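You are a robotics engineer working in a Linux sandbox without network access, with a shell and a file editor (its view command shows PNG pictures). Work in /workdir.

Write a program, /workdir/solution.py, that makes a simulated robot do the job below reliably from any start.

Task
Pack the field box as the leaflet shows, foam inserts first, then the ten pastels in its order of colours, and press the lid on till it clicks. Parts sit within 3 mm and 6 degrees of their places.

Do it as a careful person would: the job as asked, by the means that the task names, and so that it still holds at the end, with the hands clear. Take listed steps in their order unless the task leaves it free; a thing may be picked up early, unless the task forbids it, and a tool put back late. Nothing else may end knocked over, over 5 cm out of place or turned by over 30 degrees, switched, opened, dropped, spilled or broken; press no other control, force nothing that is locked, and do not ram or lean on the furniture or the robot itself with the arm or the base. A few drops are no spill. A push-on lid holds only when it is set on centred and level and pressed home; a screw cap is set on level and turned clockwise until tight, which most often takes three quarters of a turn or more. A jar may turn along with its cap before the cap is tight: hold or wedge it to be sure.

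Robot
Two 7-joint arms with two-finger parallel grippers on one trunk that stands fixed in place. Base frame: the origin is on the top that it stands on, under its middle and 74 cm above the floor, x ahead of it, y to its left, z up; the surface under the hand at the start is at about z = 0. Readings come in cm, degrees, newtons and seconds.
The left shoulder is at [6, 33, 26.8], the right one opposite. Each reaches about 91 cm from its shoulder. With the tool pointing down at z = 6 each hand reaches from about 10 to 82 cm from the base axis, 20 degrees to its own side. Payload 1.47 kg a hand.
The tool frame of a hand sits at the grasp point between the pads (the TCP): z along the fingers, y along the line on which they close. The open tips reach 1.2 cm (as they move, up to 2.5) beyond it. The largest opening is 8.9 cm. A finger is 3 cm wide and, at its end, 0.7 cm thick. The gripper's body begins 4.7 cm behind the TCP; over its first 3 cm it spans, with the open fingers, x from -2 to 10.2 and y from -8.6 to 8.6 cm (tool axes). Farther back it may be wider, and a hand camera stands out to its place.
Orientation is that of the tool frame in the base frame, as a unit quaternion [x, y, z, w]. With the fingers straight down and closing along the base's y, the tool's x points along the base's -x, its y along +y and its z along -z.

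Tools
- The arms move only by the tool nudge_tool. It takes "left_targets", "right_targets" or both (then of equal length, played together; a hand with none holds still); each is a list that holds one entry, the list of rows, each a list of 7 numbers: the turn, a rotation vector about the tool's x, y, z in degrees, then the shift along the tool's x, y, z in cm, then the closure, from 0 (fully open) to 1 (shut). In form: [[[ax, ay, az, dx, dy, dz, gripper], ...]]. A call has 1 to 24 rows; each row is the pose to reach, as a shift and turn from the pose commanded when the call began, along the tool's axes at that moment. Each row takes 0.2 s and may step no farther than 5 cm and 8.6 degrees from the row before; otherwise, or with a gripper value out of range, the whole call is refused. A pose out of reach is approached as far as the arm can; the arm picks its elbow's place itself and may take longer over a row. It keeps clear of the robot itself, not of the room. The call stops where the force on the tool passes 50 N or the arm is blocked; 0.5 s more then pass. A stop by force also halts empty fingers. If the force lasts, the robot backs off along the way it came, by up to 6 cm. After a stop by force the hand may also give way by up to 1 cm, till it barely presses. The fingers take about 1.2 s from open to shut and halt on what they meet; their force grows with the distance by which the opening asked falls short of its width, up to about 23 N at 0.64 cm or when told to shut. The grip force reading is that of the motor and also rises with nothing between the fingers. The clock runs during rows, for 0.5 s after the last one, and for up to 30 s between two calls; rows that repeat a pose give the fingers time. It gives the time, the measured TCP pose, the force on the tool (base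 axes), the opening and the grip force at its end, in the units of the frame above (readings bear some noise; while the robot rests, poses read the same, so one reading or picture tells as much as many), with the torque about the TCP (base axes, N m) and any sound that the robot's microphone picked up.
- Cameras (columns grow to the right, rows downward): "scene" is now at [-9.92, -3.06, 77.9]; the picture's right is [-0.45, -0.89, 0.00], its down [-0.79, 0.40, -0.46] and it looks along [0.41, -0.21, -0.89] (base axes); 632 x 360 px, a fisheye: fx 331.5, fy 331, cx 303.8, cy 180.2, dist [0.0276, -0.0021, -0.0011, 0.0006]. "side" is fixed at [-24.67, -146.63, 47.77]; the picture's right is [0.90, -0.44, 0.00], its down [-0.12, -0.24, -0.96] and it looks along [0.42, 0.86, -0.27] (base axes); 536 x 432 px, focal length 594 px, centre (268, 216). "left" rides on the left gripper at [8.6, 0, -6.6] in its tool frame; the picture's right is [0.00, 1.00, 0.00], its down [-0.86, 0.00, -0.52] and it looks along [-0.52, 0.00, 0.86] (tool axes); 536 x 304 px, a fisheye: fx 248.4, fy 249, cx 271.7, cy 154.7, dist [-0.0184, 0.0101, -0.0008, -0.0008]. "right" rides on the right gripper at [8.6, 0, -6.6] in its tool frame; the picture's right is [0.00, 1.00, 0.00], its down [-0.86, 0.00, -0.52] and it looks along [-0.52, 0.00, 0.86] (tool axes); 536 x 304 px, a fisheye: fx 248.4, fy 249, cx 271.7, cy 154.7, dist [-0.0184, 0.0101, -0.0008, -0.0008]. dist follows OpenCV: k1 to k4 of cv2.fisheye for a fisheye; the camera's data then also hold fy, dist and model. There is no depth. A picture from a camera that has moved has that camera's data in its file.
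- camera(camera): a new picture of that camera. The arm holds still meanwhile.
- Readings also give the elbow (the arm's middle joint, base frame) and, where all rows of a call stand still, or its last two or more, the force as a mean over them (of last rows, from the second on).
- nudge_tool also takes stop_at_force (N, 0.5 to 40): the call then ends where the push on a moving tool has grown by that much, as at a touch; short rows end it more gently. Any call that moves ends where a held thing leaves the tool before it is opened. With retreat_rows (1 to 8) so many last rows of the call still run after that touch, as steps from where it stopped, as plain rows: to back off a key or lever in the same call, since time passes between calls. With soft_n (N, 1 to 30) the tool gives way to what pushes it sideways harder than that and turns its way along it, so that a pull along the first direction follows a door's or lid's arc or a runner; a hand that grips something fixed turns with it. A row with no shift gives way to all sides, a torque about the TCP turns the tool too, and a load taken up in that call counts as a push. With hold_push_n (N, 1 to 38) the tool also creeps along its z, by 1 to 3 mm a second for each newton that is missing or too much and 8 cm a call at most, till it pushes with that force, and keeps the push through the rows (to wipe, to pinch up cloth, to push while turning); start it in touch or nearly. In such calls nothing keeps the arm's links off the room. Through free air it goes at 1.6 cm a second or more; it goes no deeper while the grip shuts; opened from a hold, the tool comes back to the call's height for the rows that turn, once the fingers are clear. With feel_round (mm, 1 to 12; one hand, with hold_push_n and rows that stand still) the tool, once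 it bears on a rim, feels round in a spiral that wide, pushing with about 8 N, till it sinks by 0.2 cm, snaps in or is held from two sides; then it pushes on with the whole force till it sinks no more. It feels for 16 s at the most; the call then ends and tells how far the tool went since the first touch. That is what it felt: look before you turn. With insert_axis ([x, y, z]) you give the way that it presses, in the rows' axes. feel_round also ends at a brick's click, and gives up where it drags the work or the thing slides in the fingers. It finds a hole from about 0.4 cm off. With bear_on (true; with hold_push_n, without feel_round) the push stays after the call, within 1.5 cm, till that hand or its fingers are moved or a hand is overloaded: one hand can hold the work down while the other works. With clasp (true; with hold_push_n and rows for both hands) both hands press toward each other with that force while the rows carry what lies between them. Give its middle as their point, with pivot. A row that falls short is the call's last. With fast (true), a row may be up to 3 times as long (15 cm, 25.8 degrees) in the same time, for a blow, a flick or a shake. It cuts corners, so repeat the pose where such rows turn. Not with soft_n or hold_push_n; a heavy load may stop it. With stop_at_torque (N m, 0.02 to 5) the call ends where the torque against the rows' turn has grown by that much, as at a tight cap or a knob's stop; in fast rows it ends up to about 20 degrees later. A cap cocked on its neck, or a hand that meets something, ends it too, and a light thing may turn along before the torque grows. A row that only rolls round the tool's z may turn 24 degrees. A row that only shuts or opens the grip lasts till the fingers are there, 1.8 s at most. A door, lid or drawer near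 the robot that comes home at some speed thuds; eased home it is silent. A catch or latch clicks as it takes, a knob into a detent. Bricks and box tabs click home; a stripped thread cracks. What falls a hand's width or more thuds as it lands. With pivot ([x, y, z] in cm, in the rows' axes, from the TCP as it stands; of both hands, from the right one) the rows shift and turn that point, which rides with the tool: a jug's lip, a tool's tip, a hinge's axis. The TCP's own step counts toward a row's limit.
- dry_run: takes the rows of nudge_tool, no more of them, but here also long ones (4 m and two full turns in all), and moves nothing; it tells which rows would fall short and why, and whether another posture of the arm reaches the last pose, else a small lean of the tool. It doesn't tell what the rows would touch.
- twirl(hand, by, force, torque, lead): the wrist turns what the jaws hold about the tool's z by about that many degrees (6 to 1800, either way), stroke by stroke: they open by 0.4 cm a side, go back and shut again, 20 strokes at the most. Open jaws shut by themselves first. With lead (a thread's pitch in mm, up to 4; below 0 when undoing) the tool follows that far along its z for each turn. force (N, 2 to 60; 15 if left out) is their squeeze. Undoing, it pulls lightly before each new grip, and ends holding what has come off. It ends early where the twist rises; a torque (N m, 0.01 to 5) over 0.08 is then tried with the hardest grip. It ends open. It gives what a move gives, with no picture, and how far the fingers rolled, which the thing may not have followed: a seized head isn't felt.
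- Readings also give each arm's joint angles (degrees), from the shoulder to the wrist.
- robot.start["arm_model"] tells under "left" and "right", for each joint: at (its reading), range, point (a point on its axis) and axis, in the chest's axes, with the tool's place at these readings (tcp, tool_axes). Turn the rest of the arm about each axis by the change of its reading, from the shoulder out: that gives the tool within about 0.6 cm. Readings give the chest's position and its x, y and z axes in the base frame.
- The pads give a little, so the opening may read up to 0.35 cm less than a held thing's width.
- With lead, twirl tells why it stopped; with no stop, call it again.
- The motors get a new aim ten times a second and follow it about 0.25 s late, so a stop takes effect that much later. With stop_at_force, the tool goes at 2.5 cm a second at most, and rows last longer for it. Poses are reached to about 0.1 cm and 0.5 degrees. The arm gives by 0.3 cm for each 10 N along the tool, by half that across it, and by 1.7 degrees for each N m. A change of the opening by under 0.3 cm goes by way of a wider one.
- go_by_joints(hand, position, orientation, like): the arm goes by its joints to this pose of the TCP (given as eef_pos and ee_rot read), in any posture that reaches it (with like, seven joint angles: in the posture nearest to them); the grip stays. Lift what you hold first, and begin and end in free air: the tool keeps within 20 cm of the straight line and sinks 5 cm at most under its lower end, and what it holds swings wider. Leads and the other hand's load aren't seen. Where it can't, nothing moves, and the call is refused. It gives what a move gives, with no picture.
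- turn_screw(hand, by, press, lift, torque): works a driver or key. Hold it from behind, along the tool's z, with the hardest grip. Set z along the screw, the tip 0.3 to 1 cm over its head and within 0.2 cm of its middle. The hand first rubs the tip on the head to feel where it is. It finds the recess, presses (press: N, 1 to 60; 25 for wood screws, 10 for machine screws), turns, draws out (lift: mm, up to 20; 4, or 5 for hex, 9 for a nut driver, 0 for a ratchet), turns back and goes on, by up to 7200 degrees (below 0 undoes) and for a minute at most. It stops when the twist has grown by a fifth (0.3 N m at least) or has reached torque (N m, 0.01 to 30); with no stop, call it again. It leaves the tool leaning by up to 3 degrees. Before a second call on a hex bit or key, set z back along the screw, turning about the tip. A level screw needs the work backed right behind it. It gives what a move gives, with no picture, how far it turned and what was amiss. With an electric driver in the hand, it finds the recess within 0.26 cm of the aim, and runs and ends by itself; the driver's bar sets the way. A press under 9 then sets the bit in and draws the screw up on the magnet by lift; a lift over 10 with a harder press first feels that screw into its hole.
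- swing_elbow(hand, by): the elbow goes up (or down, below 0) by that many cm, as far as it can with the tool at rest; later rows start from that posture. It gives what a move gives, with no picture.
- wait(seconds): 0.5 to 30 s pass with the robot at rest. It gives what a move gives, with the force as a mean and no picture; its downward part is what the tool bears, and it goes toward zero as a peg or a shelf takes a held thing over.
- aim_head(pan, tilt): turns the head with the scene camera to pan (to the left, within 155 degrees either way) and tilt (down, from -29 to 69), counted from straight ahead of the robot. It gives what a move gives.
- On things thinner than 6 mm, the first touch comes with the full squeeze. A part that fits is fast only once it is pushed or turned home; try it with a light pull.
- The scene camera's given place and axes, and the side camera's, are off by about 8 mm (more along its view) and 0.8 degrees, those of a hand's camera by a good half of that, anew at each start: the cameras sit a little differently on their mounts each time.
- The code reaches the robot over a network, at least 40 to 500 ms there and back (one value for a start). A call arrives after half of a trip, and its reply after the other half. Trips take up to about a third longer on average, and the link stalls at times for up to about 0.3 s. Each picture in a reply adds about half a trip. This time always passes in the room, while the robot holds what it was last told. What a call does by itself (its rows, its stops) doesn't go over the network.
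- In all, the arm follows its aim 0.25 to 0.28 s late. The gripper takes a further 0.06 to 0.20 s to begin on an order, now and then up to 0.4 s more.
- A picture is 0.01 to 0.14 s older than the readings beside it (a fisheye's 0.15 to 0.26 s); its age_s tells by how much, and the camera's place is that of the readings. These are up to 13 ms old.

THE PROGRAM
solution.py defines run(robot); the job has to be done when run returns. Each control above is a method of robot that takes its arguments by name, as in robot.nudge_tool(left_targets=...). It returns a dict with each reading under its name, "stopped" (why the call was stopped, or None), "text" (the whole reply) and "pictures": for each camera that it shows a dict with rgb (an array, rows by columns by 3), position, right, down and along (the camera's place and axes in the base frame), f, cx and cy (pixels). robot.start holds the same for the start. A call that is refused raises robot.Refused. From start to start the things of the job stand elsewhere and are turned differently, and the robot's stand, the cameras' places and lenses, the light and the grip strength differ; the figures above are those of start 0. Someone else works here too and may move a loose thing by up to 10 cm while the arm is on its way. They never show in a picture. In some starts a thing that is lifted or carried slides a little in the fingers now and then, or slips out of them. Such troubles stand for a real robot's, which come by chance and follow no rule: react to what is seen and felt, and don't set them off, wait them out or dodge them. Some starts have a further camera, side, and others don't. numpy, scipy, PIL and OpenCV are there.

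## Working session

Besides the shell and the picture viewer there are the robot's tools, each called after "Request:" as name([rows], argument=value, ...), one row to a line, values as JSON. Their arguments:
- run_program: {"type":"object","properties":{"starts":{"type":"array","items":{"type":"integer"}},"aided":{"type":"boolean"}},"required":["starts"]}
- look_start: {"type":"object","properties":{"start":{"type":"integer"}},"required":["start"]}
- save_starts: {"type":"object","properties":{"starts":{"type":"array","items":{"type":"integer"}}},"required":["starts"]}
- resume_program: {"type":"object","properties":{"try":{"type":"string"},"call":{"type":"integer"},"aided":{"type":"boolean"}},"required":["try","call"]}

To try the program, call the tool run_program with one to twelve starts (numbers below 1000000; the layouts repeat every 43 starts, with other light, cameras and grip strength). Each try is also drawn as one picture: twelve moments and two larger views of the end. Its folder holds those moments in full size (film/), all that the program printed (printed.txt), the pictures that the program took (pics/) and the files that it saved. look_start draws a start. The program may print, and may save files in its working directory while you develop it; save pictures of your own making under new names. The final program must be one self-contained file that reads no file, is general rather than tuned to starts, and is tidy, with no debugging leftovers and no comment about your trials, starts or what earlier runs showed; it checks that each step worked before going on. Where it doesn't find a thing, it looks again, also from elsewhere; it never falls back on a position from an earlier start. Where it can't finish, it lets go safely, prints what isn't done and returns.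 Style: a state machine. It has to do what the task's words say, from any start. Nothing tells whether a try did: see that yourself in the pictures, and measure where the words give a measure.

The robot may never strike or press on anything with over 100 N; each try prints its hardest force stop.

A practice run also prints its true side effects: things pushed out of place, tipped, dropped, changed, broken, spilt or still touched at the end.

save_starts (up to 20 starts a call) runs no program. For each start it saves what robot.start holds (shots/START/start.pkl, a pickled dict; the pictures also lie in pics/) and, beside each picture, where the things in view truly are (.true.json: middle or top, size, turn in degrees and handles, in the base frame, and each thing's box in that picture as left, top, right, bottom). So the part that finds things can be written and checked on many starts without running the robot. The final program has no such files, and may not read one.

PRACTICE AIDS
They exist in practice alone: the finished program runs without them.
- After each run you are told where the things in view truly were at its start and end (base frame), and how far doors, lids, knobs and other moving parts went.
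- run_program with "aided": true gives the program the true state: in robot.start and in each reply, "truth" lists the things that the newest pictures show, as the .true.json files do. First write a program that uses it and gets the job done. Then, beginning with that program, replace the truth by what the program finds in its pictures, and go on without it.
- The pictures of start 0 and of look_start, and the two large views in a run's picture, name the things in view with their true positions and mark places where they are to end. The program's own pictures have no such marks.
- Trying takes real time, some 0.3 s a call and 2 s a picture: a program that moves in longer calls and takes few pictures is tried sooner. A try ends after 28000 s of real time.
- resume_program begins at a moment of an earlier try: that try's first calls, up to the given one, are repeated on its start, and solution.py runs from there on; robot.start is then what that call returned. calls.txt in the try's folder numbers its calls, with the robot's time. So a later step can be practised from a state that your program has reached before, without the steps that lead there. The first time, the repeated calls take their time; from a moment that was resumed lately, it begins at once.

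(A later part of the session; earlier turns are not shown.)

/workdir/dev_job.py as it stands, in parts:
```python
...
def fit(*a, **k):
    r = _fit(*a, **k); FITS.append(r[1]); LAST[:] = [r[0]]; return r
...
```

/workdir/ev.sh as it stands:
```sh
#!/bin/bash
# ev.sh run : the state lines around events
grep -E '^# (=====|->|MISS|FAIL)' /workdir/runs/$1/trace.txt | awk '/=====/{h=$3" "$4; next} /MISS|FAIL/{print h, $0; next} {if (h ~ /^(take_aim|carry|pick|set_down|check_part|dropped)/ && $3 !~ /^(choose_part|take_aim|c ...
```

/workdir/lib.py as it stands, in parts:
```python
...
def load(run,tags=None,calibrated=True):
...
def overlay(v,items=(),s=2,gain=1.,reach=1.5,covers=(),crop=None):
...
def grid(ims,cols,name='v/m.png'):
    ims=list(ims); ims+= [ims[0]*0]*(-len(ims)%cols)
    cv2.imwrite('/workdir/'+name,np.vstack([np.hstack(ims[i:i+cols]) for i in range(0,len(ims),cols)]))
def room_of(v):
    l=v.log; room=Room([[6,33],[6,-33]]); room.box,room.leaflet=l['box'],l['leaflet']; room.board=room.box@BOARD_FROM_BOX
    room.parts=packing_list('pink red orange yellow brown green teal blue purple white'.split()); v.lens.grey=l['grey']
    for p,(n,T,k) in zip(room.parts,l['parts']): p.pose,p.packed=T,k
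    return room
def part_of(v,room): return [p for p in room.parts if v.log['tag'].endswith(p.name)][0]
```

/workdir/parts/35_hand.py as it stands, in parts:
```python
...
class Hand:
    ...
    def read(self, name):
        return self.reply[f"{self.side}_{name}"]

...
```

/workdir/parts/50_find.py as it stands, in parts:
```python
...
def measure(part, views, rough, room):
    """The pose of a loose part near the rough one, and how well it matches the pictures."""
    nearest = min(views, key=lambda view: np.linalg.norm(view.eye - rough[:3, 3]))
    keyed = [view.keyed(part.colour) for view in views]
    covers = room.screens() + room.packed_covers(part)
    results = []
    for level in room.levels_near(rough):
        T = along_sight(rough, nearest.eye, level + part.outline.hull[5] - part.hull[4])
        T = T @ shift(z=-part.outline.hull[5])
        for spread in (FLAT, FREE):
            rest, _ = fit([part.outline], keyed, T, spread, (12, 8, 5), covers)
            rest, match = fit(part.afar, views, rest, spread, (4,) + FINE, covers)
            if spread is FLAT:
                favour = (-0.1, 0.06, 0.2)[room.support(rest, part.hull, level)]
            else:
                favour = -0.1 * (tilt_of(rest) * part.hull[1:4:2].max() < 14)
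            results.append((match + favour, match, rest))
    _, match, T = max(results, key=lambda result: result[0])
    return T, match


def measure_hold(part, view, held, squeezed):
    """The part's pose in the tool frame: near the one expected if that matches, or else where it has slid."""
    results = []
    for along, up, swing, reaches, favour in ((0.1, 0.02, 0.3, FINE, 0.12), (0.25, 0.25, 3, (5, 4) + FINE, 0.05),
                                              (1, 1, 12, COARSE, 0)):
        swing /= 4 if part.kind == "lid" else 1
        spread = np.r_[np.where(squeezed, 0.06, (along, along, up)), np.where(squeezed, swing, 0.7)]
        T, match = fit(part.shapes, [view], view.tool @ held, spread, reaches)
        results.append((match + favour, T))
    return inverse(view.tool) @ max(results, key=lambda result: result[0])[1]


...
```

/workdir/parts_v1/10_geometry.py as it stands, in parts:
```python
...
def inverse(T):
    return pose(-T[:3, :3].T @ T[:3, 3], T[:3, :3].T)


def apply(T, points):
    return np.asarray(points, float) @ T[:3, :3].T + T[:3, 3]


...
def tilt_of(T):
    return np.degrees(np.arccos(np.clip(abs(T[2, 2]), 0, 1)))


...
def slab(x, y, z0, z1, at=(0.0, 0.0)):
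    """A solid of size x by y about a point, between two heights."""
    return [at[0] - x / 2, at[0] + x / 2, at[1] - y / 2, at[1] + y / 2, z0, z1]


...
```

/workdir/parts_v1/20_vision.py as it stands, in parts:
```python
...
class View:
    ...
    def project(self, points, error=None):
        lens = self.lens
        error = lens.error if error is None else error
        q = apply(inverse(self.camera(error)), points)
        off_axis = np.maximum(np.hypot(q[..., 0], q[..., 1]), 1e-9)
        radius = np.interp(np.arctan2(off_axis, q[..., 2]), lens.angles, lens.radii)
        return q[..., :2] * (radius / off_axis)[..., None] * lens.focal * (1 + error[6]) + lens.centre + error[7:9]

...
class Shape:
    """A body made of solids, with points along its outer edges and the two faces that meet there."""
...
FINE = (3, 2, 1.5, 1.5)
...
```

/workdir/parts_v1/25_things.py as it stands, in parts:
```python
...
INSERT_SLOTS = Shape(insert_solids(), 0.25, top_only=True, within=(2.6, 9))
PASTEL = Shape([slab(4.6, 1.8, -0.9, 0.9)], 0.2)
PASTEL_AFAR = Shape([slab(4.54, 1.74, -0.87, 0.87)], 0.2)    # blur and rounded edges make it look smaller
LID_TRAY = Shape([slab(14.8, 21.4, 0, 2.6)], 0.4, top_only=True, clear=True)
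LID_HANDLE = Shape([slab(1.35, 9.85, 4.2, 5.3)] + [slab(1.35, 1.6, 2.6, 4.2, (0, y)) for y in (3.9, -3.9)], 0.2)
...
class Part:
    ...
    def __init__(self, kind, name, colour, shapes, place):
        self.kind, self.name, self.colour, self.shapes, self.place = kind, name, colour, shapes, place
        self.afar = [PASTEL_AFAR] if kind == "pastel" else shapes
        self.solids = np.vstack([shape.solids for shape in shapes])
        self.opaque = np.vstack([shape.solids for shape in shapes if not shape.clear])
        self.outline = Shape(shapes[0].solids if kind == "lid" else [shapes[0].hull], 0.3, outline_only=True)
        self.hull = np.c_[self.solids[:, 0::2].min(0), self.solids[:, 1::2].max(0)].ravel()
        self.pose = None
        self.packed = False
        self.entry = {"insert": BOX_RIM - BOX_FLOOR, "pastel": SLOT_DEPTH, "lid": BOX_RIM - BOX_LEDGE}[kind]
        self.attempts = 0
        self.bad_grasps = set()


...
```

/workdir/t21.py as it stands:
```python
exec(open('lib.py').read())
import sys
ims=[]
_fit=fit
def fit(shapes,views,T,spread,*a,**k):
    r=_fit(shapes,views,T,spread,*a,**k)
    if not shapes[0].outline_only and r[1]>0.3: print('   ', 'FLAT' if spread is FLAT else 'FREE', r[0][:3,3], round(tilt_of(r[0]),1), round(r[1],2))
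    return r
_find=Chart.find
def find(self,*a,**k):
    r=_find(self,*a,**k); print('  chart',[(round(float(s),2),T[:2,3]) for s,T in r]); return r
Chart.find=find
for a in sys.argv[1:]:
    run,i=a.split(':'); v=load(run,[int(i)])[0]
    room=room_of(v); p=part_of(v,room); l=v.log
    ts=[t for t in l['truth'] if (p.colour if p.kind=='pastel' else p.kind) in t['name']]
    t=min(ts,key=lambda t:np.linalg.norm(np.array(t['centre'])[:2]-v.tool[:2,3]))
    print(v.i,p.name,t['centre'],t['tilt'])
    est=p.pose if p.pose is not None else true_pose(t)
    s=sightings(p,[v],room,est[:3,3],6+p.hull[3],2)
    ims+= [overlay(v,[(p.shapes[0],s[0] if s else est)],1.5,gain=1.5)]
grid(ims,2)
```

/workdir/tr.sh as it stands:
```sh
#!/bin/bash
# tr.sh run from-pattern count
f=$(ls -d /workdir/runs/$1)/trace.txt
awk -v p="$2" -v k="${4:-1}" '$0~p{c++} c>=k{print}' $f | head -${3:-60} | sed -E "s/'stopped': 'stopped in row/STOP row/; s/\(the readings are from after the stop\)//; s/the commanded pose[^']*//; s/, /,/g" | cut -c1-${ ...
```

```bash
cd /workdir && for r in 14 20; do echo == $r; ./ev.sh 015_start$r | grep -v 'approach white' | grep -E 'MISS|set_down|look_again|carry|orange'; done; W=150 ./tr.sh 015_start26 '===== carry yellow' 6; W=150 ./tr.sh 015_start14 '===== carry teal' 6;  W=150 ./tr.sh 015_start20 '===== carry orange' 6; W=200 ./tr.sh 015_start26 '===== approach teal' 60 | grep -v -E '=====|dry_r|choose|approach cpu'
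```

```text
== 14
pick back -> look_again fits []
pick pink -> set_down fits []
pick red -> set_down fits []
insert red MISS at [-0.16 0. ] contact [-0.42 0.25] next [0. 0.]
take_aim orange -> insert fits [1. 0.86 0.94 0.86] held [-0.29 -0.04 0.11 -0.11 -20.32 0.21] est [57.2 -20.03 5.45] true [[57.3,-20.0,5.6]]
insert orange MISS at [0.01 -0.01] contact [-0.04 -0.42] next [-0.02 0.02]
take_aim orange -> insert fits [1. 0.86 0.82 0.82] held [-0.3 -0.04 0.11 -0.12 -20.34 0.2 ] est [57.18 -20.19 5.41] true [[57.3,-20.1,5.6]]
insert brown MISS at [-0.03 0.01] contact [-1.06 -0.33] next [0.1 0. ]
carry teal -> set_down fits []
carry blue -> set_down fits []
carry purple -> set_down fits []
== 20
insert front MISS at [-0.34 0.08] contact [-0.6 0.13] next [0. 0.]
carry orange -> set_down fits []
take_aim orange -> insert fits [1. 0.94 0.84 0.95] held [0.06 0.01 -0.14 -0.04 0.49 -0.07] est [57.28 -20.52 5.59] true [[57.4,-20.4,5.6]]
insert orange MISS at [-0.05 -0.02] contact [-0.1 -0.14] next [0.04 0. ]
take_aim orange -> insert fits [1. 0.96 0.96 0.86] held [0.07 0.01 -0.14 -0.09 0.55 -0.05] est [57.22 -20.37 5.38] true [[57.3,-20.3,5.4]]
carry brown -> set_down fits []
take_aim brown -> set_down fits [1. 0.95 0.17 0.82] held [0.09 0.01 0.17 0.03 -2.19 -0.04] est [62.21 -25.62 5.69] true [[62.3,-25.5,5.6]]
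take_aim brown -> set_down fits [1. 0.98 0.17 0.94] held [0.06 0.01 0.22 -0.09 4.26 0.03] est [62.51 -25.44 5.77] true [[62.3,-25.6,5.1]]
insert teal MISS at [-0.04 -0.05] contact [-0.85 -0.13] next [0.08 0.02]
pick blue -> set_down fits []
insert purple MISS at [0.01 0.12] contact [-0.38 0.12] next [0. -0.02]
# ===== carry yellow pastel
# -> set_down cpu 0.1 fits []
# ===== set_down yellow pastel
210 368.3 nudge  p[32.05,-57.02,5.4] f[0.1,-0.3,-0.6] w1.79 m[-0.01,0.02,0.02] 
212 look #30 set_down yellow pastel
213 370.5 nudge  p[32.18,-56.94,5.25] f[-1.1,0.6,0.4] w1.79 m[-0.01,0.02,-0.03] 
# ===== carry teal pastel
# -> set_down cpu 0.1 fits []
# ===== set_down teal pastel
323 534.8 nudge  p[44.53,-46.09,5.45] f[-0.1,-0.9,0.1] w1.81 m[-0.04,0.01,0.0] 
325 look #46 set_down teal pastel
326 537.0 nudge  p[44.4,-46.03,5.32] f[-0.4,-0.2,0.4] w1.81 m[-0.01,-0.02,0.0] 
# ===== carry orange pastel
# -> set_down cpu 0.1 fits []
# ===== set_down orange pastel
156 295.6 nudge  p[35.5,-37.15,5.61] f[0.4,0.0,-0.2] w1.79 m[-0.01,0.0,-0.01] 
158 look #24 set_down orange pastel
159 297.8 nudge  p[35.73,-37.18,5.42] f[0.9,-0.1,-1.0] w1.79 m[-0.03,0.01,0.02] 
330 565.8 nudge  p[15.77,-23.92,10.91] f[-0.1,-0.6,0.8] w6.21 m[0.0,-0.04,-0.02] 
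332 568.1 nudge  p[15.71,-24.04,10.87] f[0.3,0.4,0.0] w5.41 m[0.0,-0.02,0.01] 
335 look #48 approach teal pastel
336 576.6 nudge  p[17.93,-23.16,10.25] f[-0.7,-0.8,-1.2] w6.18 m[-0.01,-0.02,-0.02] 
337 578.9 nudge  p[18.86,-22.9,9.96] f[0.9,0.4,0.8] w6.18 m[0.01,0.01,0.0] 
340 look #49 approach teal pastel
341 587.3 nudge  p[22.18,-24.03,10.35] f[-0.3,1.0,-1.4] w3.38 m[0.03,0.03,-0.02] 
342 592.8 nudge  p[23.38,-27.98,10.93] f[-0.3,-0.4,0.3] w3.38 m[0.01,0.0,-0.01] 
343 595.0 nudge  p[23.37,-29.55,11.11] f[-0.3,-0.1,-1.1] w3.38 m[-0.01,0.01,0.01] 
346 look #50 approach teal pastel
347 603.3 nudge  p[21.25,-28.67,10.3] f[0.2,-0.3,-0.8] w3.38 m[-0.02,0.01,0.01] 
348 605.3 nudge  p[20.78,-28.69,10.07] f[0.4,-0.2,-0.6] w3.38 m[-0.01,-0.01,0.01] 
351 look #51 approach teal pastel
# -> look_again cpu 6.6 fits [0.5  0.44 0.53 0.35] pose [ 16.76 -28.62   0.9 ] yaw -179.8 tilt 0.0 grasp w1.8 o3.4 dFalse lean 30 at [-0.06 -0.  ] q [  1.2 -25.5   8.8 163.3   8.2  72.    3.1] true [(
352 610.2 nudge  p[23.12,-28.6,19.09] f[-0.1,-0.2,0.1] w8.89 m[0.02,-0.01,-0.02] 
354 look #52 look_again teal pastel
355 615.5 nudge  p[22.63,-28.92,11.0] f[0.1,0.0,-0.1] w3.41 m[-0.02,0.01,-0.03] 
358 look #53 approach teal pastel
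# -> look_again cpu 2.0 fits [0.43 0.36 0.43 0.47] pose [ 17.44 -28.69   1.9 ] yaw -2.5 tilt 0.0 grasp w1.8 o3.4 dFalse lean 30 at [1.26 0.  ] q [ -0.6 -23.1   8.1 159.7   7.9  73.1   4.1] true [([16.
359 620.9 nudge  p[23.83,-28.81,19.07] f[-0.2,-0.1,0.6] w8.87 m[0.01,-0.02,-0.03] 
361 look #54 look_again teal pastel
# -> look_again cpu 0.7 fits []
362 625.2 nudge  p[22.87,-28.73,19.11] f[-0.1,0.4,0.3] w8.87 m[0.0,-0.03,0.02] 
364 look #55 look_again teal pastel
365 630.4 nudge  p[22.74,-28.78,11.17] f[-1.4,0.2,-0.1] w3.39 m[-0.02,-0.01,-0.02] 
368 look #56 approach teal pastel
369 635.3 nudge  p[20.1,-28.7,12.19] f[0.4,-0.2,0.0] w3.39 m[-0.02,-0.02,-0.01] 
372 look #57 approach teal pastel
# -> pick cpu 2.9 fits [0.61 0.51 0.56 0.65] pose [ 17.9  -28.68   1.9 ] yaw -2.0 tilt 0.0 grasp w1.8 o3.4 dTrue lean 15 at [-0.55  0.  ] q [  4.5 -52.    8.  172.7   9.3  74.2   5.7] true [([16.8,-28
373 641.7 nudge {'stop_at_force': 6} p[17.94,-28.66,6.88] f[0.5,-0.1,1.0] w3.39 m[-0.02,-0.01,-0.02] 
374 644.3 nudge {'stop_at_force': 4} p[17.28,-28.62,4.45] f[-0.5,0.1,0.8] w3.39 m[-0.01,0.04,-0.01] 
375 646.0 nudge  p[17.27,-28.62,4.46] f[0.03,-0.31,0.36] w1.79 m[0.0,-0.02,-0.01] 
376 647.6 nudge  p[17.3,-28.56,7.46] f[-0.21,0.33,0.05] w1.79 m[-0.03,0.01,0.0] 
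# -> carry cpu 0.0 fits []
```

```bash
cd /workdir && W=130 ./tr.sh 015_start20 '===== insert front' 22 | grep -v '^# [-=]';  W=130 ./tr.sh 015_start14 '===== insert red' 20 | grep -v '^# [-=]'; W=130 ./tr.sh 015_start26 '===== insert teal' 12 | grep -v '^# [-=]'; cat > t22.py <<'E'
exec(open('lib.py').read())
import sys
for run in sys.argv[1:]:
    L=pickle.load(open(f'runs/{run}/log.pkl','rb'))['log']; E=[]
    for i,l in enumerate(L):
        if not l['tag'].startswith('take_aim') or l['held'] is None or l['target'] is None: continue
        est=l['tool']@l['held']; name=l['tag'].split()[1]
        key='insert' if 'insert' in l['tag'] else name
        t=min([t for t in l['truth'] if key in t['name']],key=lambda t:np.linalg.norm(np.array(t['centre'])-est[:3,3]))
        b=[t for t in l['truth'] if 'field box' in t['name']][0]
        R=l['tool'][:3,:3]
        ep=np.r_[(est[:3,3]-t['centre'])[:2],0]; eb=np.r_[l['box'][:2,3]-b['centre'][:2],0]
        if 'pastel' in l['tag']:
            ins=min([t for t in l['truth'] if 'insert' in t['name']],key=lambda t:abs(apply(inverse(l['box']),t['centre'])[0]-apply(inverse(l['box']),l['target'][:3,3])[0]))
            P=min([T for n,T,k in l['parts'][:2]],key=lambda T:np.linalg.norm(T[:2,3]-ins['centre'][:2])); eb=np.r_[P[:2,3]-ins['centre'][:2],0]
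        E.append(np.r_[ep[:2],eb[:2],((ep-eb)@R)[:2]])
    E=np.array(E); print(run,len(E),'part',np.median(E[:,:2],0),'place',np.median(E[:,2:4],0),'rel tool',np.median(E[:,4:],0),'\n   x',E[:,4],'\n   y',E[:,5])
E
python3 t22.py 015_start26 015_start41 015_start14 015_start20
```

```text
74 163.9 nudge  p[49.76,-23.03,7.11] f[-0.7,-0.2,-0.3] w5.26 m[0.0,-0.02,0.01] 
75 165.8 nudge  p[49.81,-22.92,6.88] f[-0.01,0.15,-0.19] w5.26 m[-0.01,-0.01,-0.01] 
76 167.4 nudge  p[49.94,-22.98,6.8] f[-1.72,-0.58,1.43] w5.26 m[-0.1,-0.08,-0.19] 
77 169.0 nudge  p[50.03,-22.88,6.75] f[-1.06,0.45,1.97] w5.26 m[-0.16,-0.15,-0.04] 
78 170.6 nudge  p[50.03,-22.86,6.74] f[-0.99,-0.64,4.49] w5.26 m[-0.14,-0.21,-0.05] 
# MISS at [-0.34  0.08] contact [-0.6   0.13] next [0. 0.]
83 176.5 nudge  p[49.98,-22.95,8.43] f[0.9,-0.2,0.0] w5.26 m[0.03,0.0,-0.03] 
85 look #15 take_aim front foam insert
86 179.3 nudge  p[49.77,-23.03,7.0] f[-1.0,0.6,0.0] w5.26 m[0.02,0.01,0.02] 
87 181.1 nudge  p[49.72,-22.97,6.58] f[0.05,-0.05,-0.17] w5.26 m[0.01,0.0,-0.01] 
88 182.5 nudge  p[49.73,-22.97,6.59] f[-0.09,-0.02,0.03] w5.26 m[0.01,0.0,0.02] 
89 184.2 nudge  p[49.66,-23.03,6.49] f[0.02,-0.12,-0.21] w5.26 m[0.02,0.01,-0.03] 
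90 185.8 nudge  p[49.69,-23.04,6.35] f[-0.29,-0.18,0.25] w5.26 m[0.03,0.0,0.01] 
166 310.5 nudge  p[54.66,-17.9,6.66] f[-0.7,0.3,-0.1] w1.83 m[0.01,-0.02,0.02] 
167 311.2 nudge  p[54.65,-17.77,6.82] f[0.8,0.9,-0.3] w1.83 m[0.04,-0.01,-0.01] 
168 313.0 nudge  p[54.73,-17.66,6.5] f[-0.13,-0.51,1.39] w1.83 m[0.03,-0.05,-0.02] 
169 314.4 nudge  p[54.79,-17.67,6.49] f[-2.42,-0.54,4.44] w1.83 m[0.03,-0.06,0.01] 
# MISS at [-0.16  0.  ] contact [-0.42  0.25] next [0. 0.]
174 320.1 nudge  p[54.72,-17.62,7.8] f[-0.2,0.7,-0.6] w1.83 m[0.01,-0.03,0.01] 
176 look #27 take_aim red pastel
177 322.7 nudge  p[54.7,-17.58,6.59] f[0.7,0.6,0.6] w1.83 m[-0.02,0.0,0.01] 
178 323.5 nudge  p[54.69,-17.7,6.8] f[0.0,0.1,-0.2] w1.83 m[0.05,-0.01,0.03] 
179 325.3 nudge  p[54.68,-17.66,6.52] f[0.0,-0.14,-0.24] w1.83 m[0.01,-0.03,-0.01] 
180 326.7 nudge  p[54.68,-17.69,6.41] f[1.01,-0.44,1.2] w1.83 m[-0.05,-0.11,-0.04] 
181 328.3 nudge  p[54.65,-17.7,6.28] f[0.93,-0.7,0.13] w1.83 m[-0.06,-0.05,-0.02] 
182 329.9 nudge  p[54.66,-17.68,6.11] f[0.16,-0.49,-0.08] w1.83 m[0.0,-0.01,0.0] 
380 655.2 nudge  p[34.8,-11.24,7.65] f[-0.3,-0.3,-0.4] w1.79 m[0.0,-0.04,-0.01] 
381 656.0 nudge  p[34.66,-11.27,7.67] f[0.6,-0.1,-0.8] w1.79 m[0.03,0.02,-0.01] 
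382 656.9 nudge  p[34.65,-11.26,7.64] f[-0.2,-0.4,-0.4] w1.79 m[-0.01,-0.02,0.01] 
383 657.7 nudge  p[34.68,-11.27,7.62] f[-1.0,0.5,-0.5] w1.79 m[0.04,-0.02,0.01] 
384 658.6 nudge  p[34.69,-11.32,7.61] f[0.3,-0.5,-0.4] w1.79 m[0.05,0.0,-0.01] 
385 660.4 nudge  p[34.69,-11.44,7.3] f[0.21,0.11,0.14] w1.79 m[0.0,0.04,0.01] 
386 661.8 nudge  p[34.73,-11.34,7.18] f[0.13,-0.18,-0.36] w1.79 m[-0.02,0.01,0.01] 
387 663.5 nudge  p[34.73,-11.33,7.07] f[0.28,0.07,-0.04] w1.79 m[-0.03,0.0,0.0] 
388 665.1 nudge  p[34.73,-11.37,6.98] f[2.16,-0.78,1.92] w1.79 m[-0.03,-0.05,0.0] 
015_start26 19 part [-0.11  0.02] place [-0.03  0.09] rel tool [-0.05  0.04] 
   x [-0.02 -0.05 -0.26 -0.34 -0.21 -0.17 -0.05 -0.17 -0.13  0.04 -0.02 -0.18  0.59 -0.03 -0.17 -0.01 -0.01  0.02  0.07] 
   y [ 0.   -0.05  0.07  0.14  0.08  0.04  0.1   0.11  0.13 -0.03 -0.04  0.03  0.07  0.04  0.12  0.03  0.07 -0.02 -0.01]
015_start41 15 part [-0.07 -0.04] place [-0.04 -0.01] rel tool [-0.02 -0.  ] 
   x [-0.07 -0.04 -0.06 -0.16  0.03  0.01 -0.02 -0.06  0.06 -0.01 -0.15 -0.02  0.03  0.03  0.13] 
   y [-0.03 -0.07 -0.02  0.02  0.11 -0.02 -0.06 -0.03 -0.02  0.02  0.05  0.06  0.09  0.04 -0.  ]
015_start14 15 part [-0.1  -0.04] place [-0.04  0.06] rel tool [-0.11  0.04] 
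   x [-0.1  -0.11 -0.14 -0.03 -0.   -0.27 -0.1  -0.21 -0.05 -0.2  -0.11 -0.12 -0.14 -0.    0.02] 
   y [ 0.02  0.09 -0.05  0.04  0.11  0.03  0.    0.07 -0.1  -0.    0.05  0.09  0.06  0.06 -0.02]
015_start20 17 part [-0.09 -0.09] place [-0.01 -0.03] rel tool [-0.1   0.01] 
   x [-0.11 -0.06 -0.01 -0.18 -0.1  -0.18 -0.09  0.08 -0.02 -0.11 -0.25 -0.16 -0.01 -0.13 -0.13 -0.02 -0.08] 
   y [-0.02  0.01 -0.03  0.09  0.09  0.05 -0.01  0.   -0.02 -0.01  0.08  0.01  0.04 -0.01  0.03 -0.    0.05]
```

```bash
cd /workdir && python3 t21.py 015_start26:49 015_start26:51 015_start26:54 015_start26:57 | grep -v -E ' 0\.[345][0-9]?$'
```

```text
49 teal pastel [16.8, -28.7, 1.8] 24
  chart [(0.94, array([ 16.86, -28.52])), (0.3, array([ 18.11, -30.27]))]
    FREE [ 16.86 -28.71   1.51] 18.6 0.92
    FLAT [ 16.87 -28.64   1.9 ] 0.0 0.83
    FREE [ 16.87 -28.7    1.57] 18.6 0.99
51 teal pastel [16.8, -28.7, 1.8] 24
  chart [(0.83, array([ 17.86, -28.77])), (0.22, array([ 18.61, -27.02]))]
54 teal pastel [16.8, -28.7, 1.8] 24
  chart [(0.81, array([ 17.33, -28.81])), (0.24, array([ 18.33, -27.06]))]
    FLAT [ 16.78 -28.67   0.9 ] 0.0 0.71
    FREE [ 16.49 -28.66   0.68] 9.0 0.85
    FLAT [ 17.53 -28.68   1.9 ] 0.0 0.71
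    FREE [ 17.03 -28.63   1.57] 13.2 0.85
57 teal pastel [16.8, -28.7, 1.8] 24
  chart [(0.84, array([ 17.5 , -28.58])), (0.24, array([ 16.75, -30.33]))]
    FLAT [ 16.84 -28.64   0.9 ] 0.0 0.67
    FREE [ 17.15 -28.65   1.23] 1.6 0.68
    FREE [ 17.42 -28.64   1.51] 2.9 0.67
```

View /workdir/v/m.png

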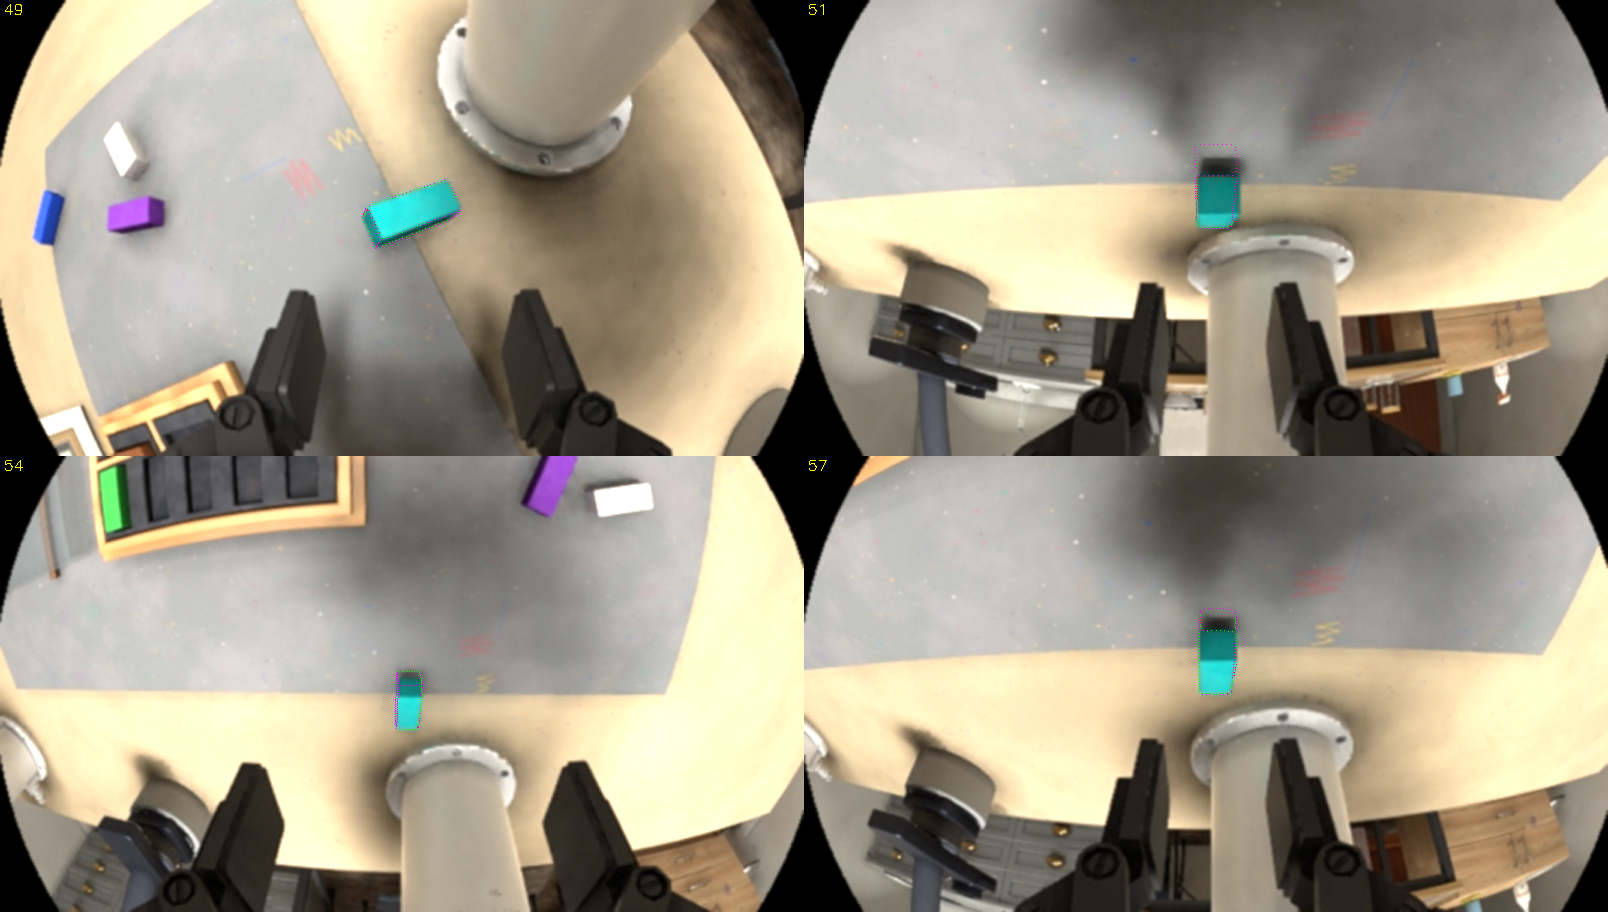

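```bash
cd /workdir && cat > t23.py <<'E'
exec(open('lib.py').read())
import sys
V=[]
for run in sys.argv[1:]:
    prev=None
    for v in load(run,['take_aim']):
        l=v.log
        if 'pastel' not in l['tag'] or l['held0'] is None: continue
        t=[t for t in l['truth'] if l['tag'].split()[1] in t['name']][0]
        v.true=np.array(t['centre']); v.run=run; v.t=t
        v.sq=np.abs(inverse(l['held0'])[:3,1])>0.7
        if prev is None or v.i>prev+1: V.append(v)
        prev=v.i
def err(v,T): return (T[:3,3]-v.true)@v.tool[:3,:3]
P=np.array([err(v,v.tool@v.log['held0']) for v in V]); print('prior',np.median(P,0),'\n x',P[:,0],'\n z',P[:,2])
for d in (0,0.03,0.06):
  S=Shape([slab(4.6-d,1.8-d,-0.9+d/2,0.9-d/2)],0.2)
  for along,up,swing in ((.1,.02,.3),(.25,.06,.5),(.25,.25,.5),(.25,.25,3)):
    E=[]
    for v in V:
        spread=np.r_[np.where(v.sq,.06,(along,along,up)),np.where(v.sq,swing,.7)]
        T,m=fit([S],[v],v.tool@v.log['held0'],spread,(5,4)+FINE)
        E.append(np.r_[err(v,T),m])
    E=np.array(E); med=np.median(E,0)
    print(d,along,up,swing,'median',med,'mad',np.median(np.abs(E-med),0)[:3],'p90',np.percentile(np.abs(E-med),90,axis=0)[:3],[np.round(np.median(E[[v.run==r for v in V],0]),2).item() for r in sys.argv[1:]])
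E
python3 t23.py 015_start26 015_start41 015_start14 015_start20
```

```text
prior [-0.01 -0.01 -0.01] 
 x [ 0.01  0.05 -0.01  0.01 -0.01 -0.05  1.05  0.02  0.01 -0.03 -0.07 -0.    0.01 -0.1   0.03 -0.    0.06 -0.03  0.01 -0.04  0.03 -0.04 -0.02  0.08 -0.4  -0.   -0.04  0.03
  0.02  0.09 -0.01 -0.03 -0.02 -0.09 -0.   -0.09  0.02  0.   -0.03 -0.07 -0.04 -0.06 -0.04] 
 z [-0.03  0.01 -0.02  0.02  0.02 -0.   -0.42 -0.04 -0.01  0.02 -0.   -0.06 -0.02 -0.05 -0.    0.04  0.02  0.03 -0.02 -0.01 -0.   -0.03 -0.03 -0.19  0.32 -0.03 -0.03 -0.
 -0.05 -0.01 -0.01  0.01 -0.03  0.01  0.    0.04 -0.44 -0.01 -0.07  0.03 -0.18  0.04 -0.42]
0 0.1 0.02 0.3 median [-0.08  0.01 -0.01  0.71] mad [0.04 0.03 0.02] p90 [0.16 0.07 0.18] [-0.07, -0.09, -0.06, -0.1]
0 0.25 0.06 0.5 median [-0.1   0.01  0.02  0.76] mad [0.03 0.03 0.03] p90 [0.17 0.07 0.2 ] [-0.1, -0.1, -0.1, -0.12]
0 0.25 0.25 0.5 median [-0.15  0.    0.08  0.82] mad [0.04 0.03 0.05] p90 [0.14 0.07 0.13] [-0.15, -0.11, -0.15, -0.19]
0 0.25 0.25 3 median [-0.11  0.    0.02  0.81] mad [0.04 0.03 0.05] p90 [0.09 0.07 0.12] [-0.12, -0.09, -0.12, -0.13]
0.03 0.1 0.02 0.3 median [-0.06  0.   -0.01  0.79] mad [0.04 0.03 0.02] p90 [0.16 0.07 0.18] [-0.05, -0.06, -0.03, -0.09]
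0.03 0.25 0.06 0.5 median [-0.07  0.   -0.    0.8 ] mad [0.04 0.03 0.02] p90 [0.17 0.07 0.18] [-0.06, -0.07, -0.07, -0.09]
0.03 0.25 0.25 0.5 median [-0.06  0.    0.    0.8 ] mad [0.03 0.03 0.04] p90 [0.12 0.07 0.16] [-0.06, -0.04, -0.09, -0.1]
0.03 0.25 0.25 3 median [-0.03  0.   -0.04  0.82] mad [0.05 0.03 0.03] p90 [0.09 0.07 0.13] [-0.03, -0.01, -0.04, -0.06]
0.06 0.1 0.02 0.3 median [-0.05 -0.   -0.01  0.64] mad [0.04 0.02 0.02] p90 [0.18 0.06 0.17] [-0.03, -0.06, -0.05, -0.07]
0.06 0.25 0.06 0.5 median [-0.04 -0.   -0.04  0.68] mad [0.04 0.03 0.02] p90 [0.17 0.06 0.14] [-0.01, -0.04, -0.03, -0.06]
0.06 0.25 0.25 0.5 median [ 0.01  0.   -0.09  0.75] mad [0.04 0.03 0.03] p90 [0.12 0.07 0.18] [0.02, 0.02, -0.01, -0.02]
0.06 0.25 0.25 3 median [ 0.05  0.   -0.13  0.8 ] mad [0.03 0.03 0.03] p90 [0.1  0.07 0.12] [0.06, 0.06, 0.04, 0.02]
```

```bash
cd /workdir && python3 - <<'E'
p='parts/25_things.py'; s=open(p).read()
s=s.replace('''PASTEL = Shape([slab(4.6, 1.8, -0.9, 0.9)], 0.2)
PASTEL_AFAR = Shape([slab(4.54, 1.74, -0.87, 0.87)], 0.2)    # blur and rounded edges make it look smaller
''','''PASTEL = Shape([slab(4.56, 1.76, -0.88, 0.88)], 0.2)    # 4.6 by 1.8 cm, less what its rounded edges take off
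''')
s=s.replace('''        self.afar = [PASTEL_AFAR] if kind == "pastel" else shapes
''','')
open(p,'w').write(s)
p='parts/50_find.py'; s=open(p).read()
s=s.replace('part.afar','part.shapes')
open(p,'w').write(s)
E
cat > t24.py <<'E'
exec(open('lib.py').read())
import sys
ims=[]
for run in sys.argv[1:]:
    prev=None
    for v in load(run,['take_aim','set_down']):
        l=v.log
        if l['held0'] is None: continue
        room=room_of(v); p=part_of(v,room)
        if p.kind!='pastel': continue
        t=[t for t in l['truth'] if p.colour in t['name']][0]
        sq=np.abs(inverse(l['held0'])[:3,1])>0.7
        T0=v.tool@l['held0']; T=v.tool@measure_hold(p,v,l['held0'],sq)
        e0,e=[(X[:3,3]-t['centre'])@v.tool[:3,:3] for X in (T0,T)]
        if np.abs(e0).max()>.17 or np.abs(e).max()>.17:
            print(run,v.i,l['tag'],'prior',e0,'fit',e,'tilt',round(tilt_of(T0)),round(tilt_of(T)),t['tilt'],t['foot_top_z'])
            c=v.project(T[None,:3,3])[0]; c=(270,200); crop=(int(c[0])-70,int(c[1])-70,int(c[0])+70,int(c[1])+70)
            ims.append(overlay(v,[(PASTEL,T)],2.5,gain=1.8,crop=crop))
grid(ims,5)
E
python3 t24.py 015_start26 015_start41 015_start14 015_start20
```

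```text
015_start26 27 take_aim orange pastel prior [-0.17  0.04  0.11] fit [-0.14  0.04  0.09] tilt 0 0 1 [4.6, 6.4]
015_start26 58 take_aim teal pastel prior [ 1.05 -0.02 -0.42] fit [ 0.84 -0.06  0.16] tilt 0 3 24 [3.8, 7.3]
015_start41 24 take_aim red pastel prior [-0.   -0.05 -0.06] fit [ 0.1  -0.   -0.19] tilt 0 0 1 [4.7, 6.6]
015_start41 30 take_aim yellow pastel prior [-0.1  -0.01 -0.05] fit [-0.01  0.04 -0.17] tilt 0 2 0 [4.7, 6.6]
015_start41 55 take_aim white pastel prior [ 0.03 -0.01 -0.  ] fit [ 0.06  0.04 -0.2 ] tilt 1 2 90 [4.6, 6.4]
015_start14 26 take_aim red pastel prior [ 0.08  0.01 -0.19] fit [ 0.11 -0.02 -0.16] tilt 0 1 90 [4.3, 6.2]
015_start14 31 take_aim orange pastel prior [-0.4  -0.01  0.32] fit [-0.06 -0.05  0.  ] tilt 0 19 20 [3.9, 7.2]
015_start14 33 take_aim orange pastel prior [-0.17 -0.03  0.18] fit [-0.05 -0.03  0.02] tilt 0 0 0 [4.6, 6.5]
015_start20 34 set_down brown pastel prior [ 0.04 -0.    0.05] fit [-0.13  0.01  0.19] tilt 0 3 0 [3.2, 5.0]
015_start20 39 take_aim brown pastel prior [ 0.02  0.05 -0.44] fit [ 0.14  0.07 -0.5 ] tilt 0 10 3 [4.1, 6.2]
015_start20 40 set_down brown pastel prior [ 0.21 -0.04 -0.65] fit [-0.11 -0.02 -0.01] tilt 0 8 7 [2.7, 5.1]
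015_start20 54 take_aim blue pastel prior [-0.04 -0.02 -0.18] fit [ 0.01 -0.   -0.04] tilt 0 3 90 [4.2, 6.1]
015_start20 61 take_aim white pastel prior [-0.04  0.03 -0.42] fit [ 0.07  0.05 -0.24] tilt 0 1 1 [4.2, 6.1]
```

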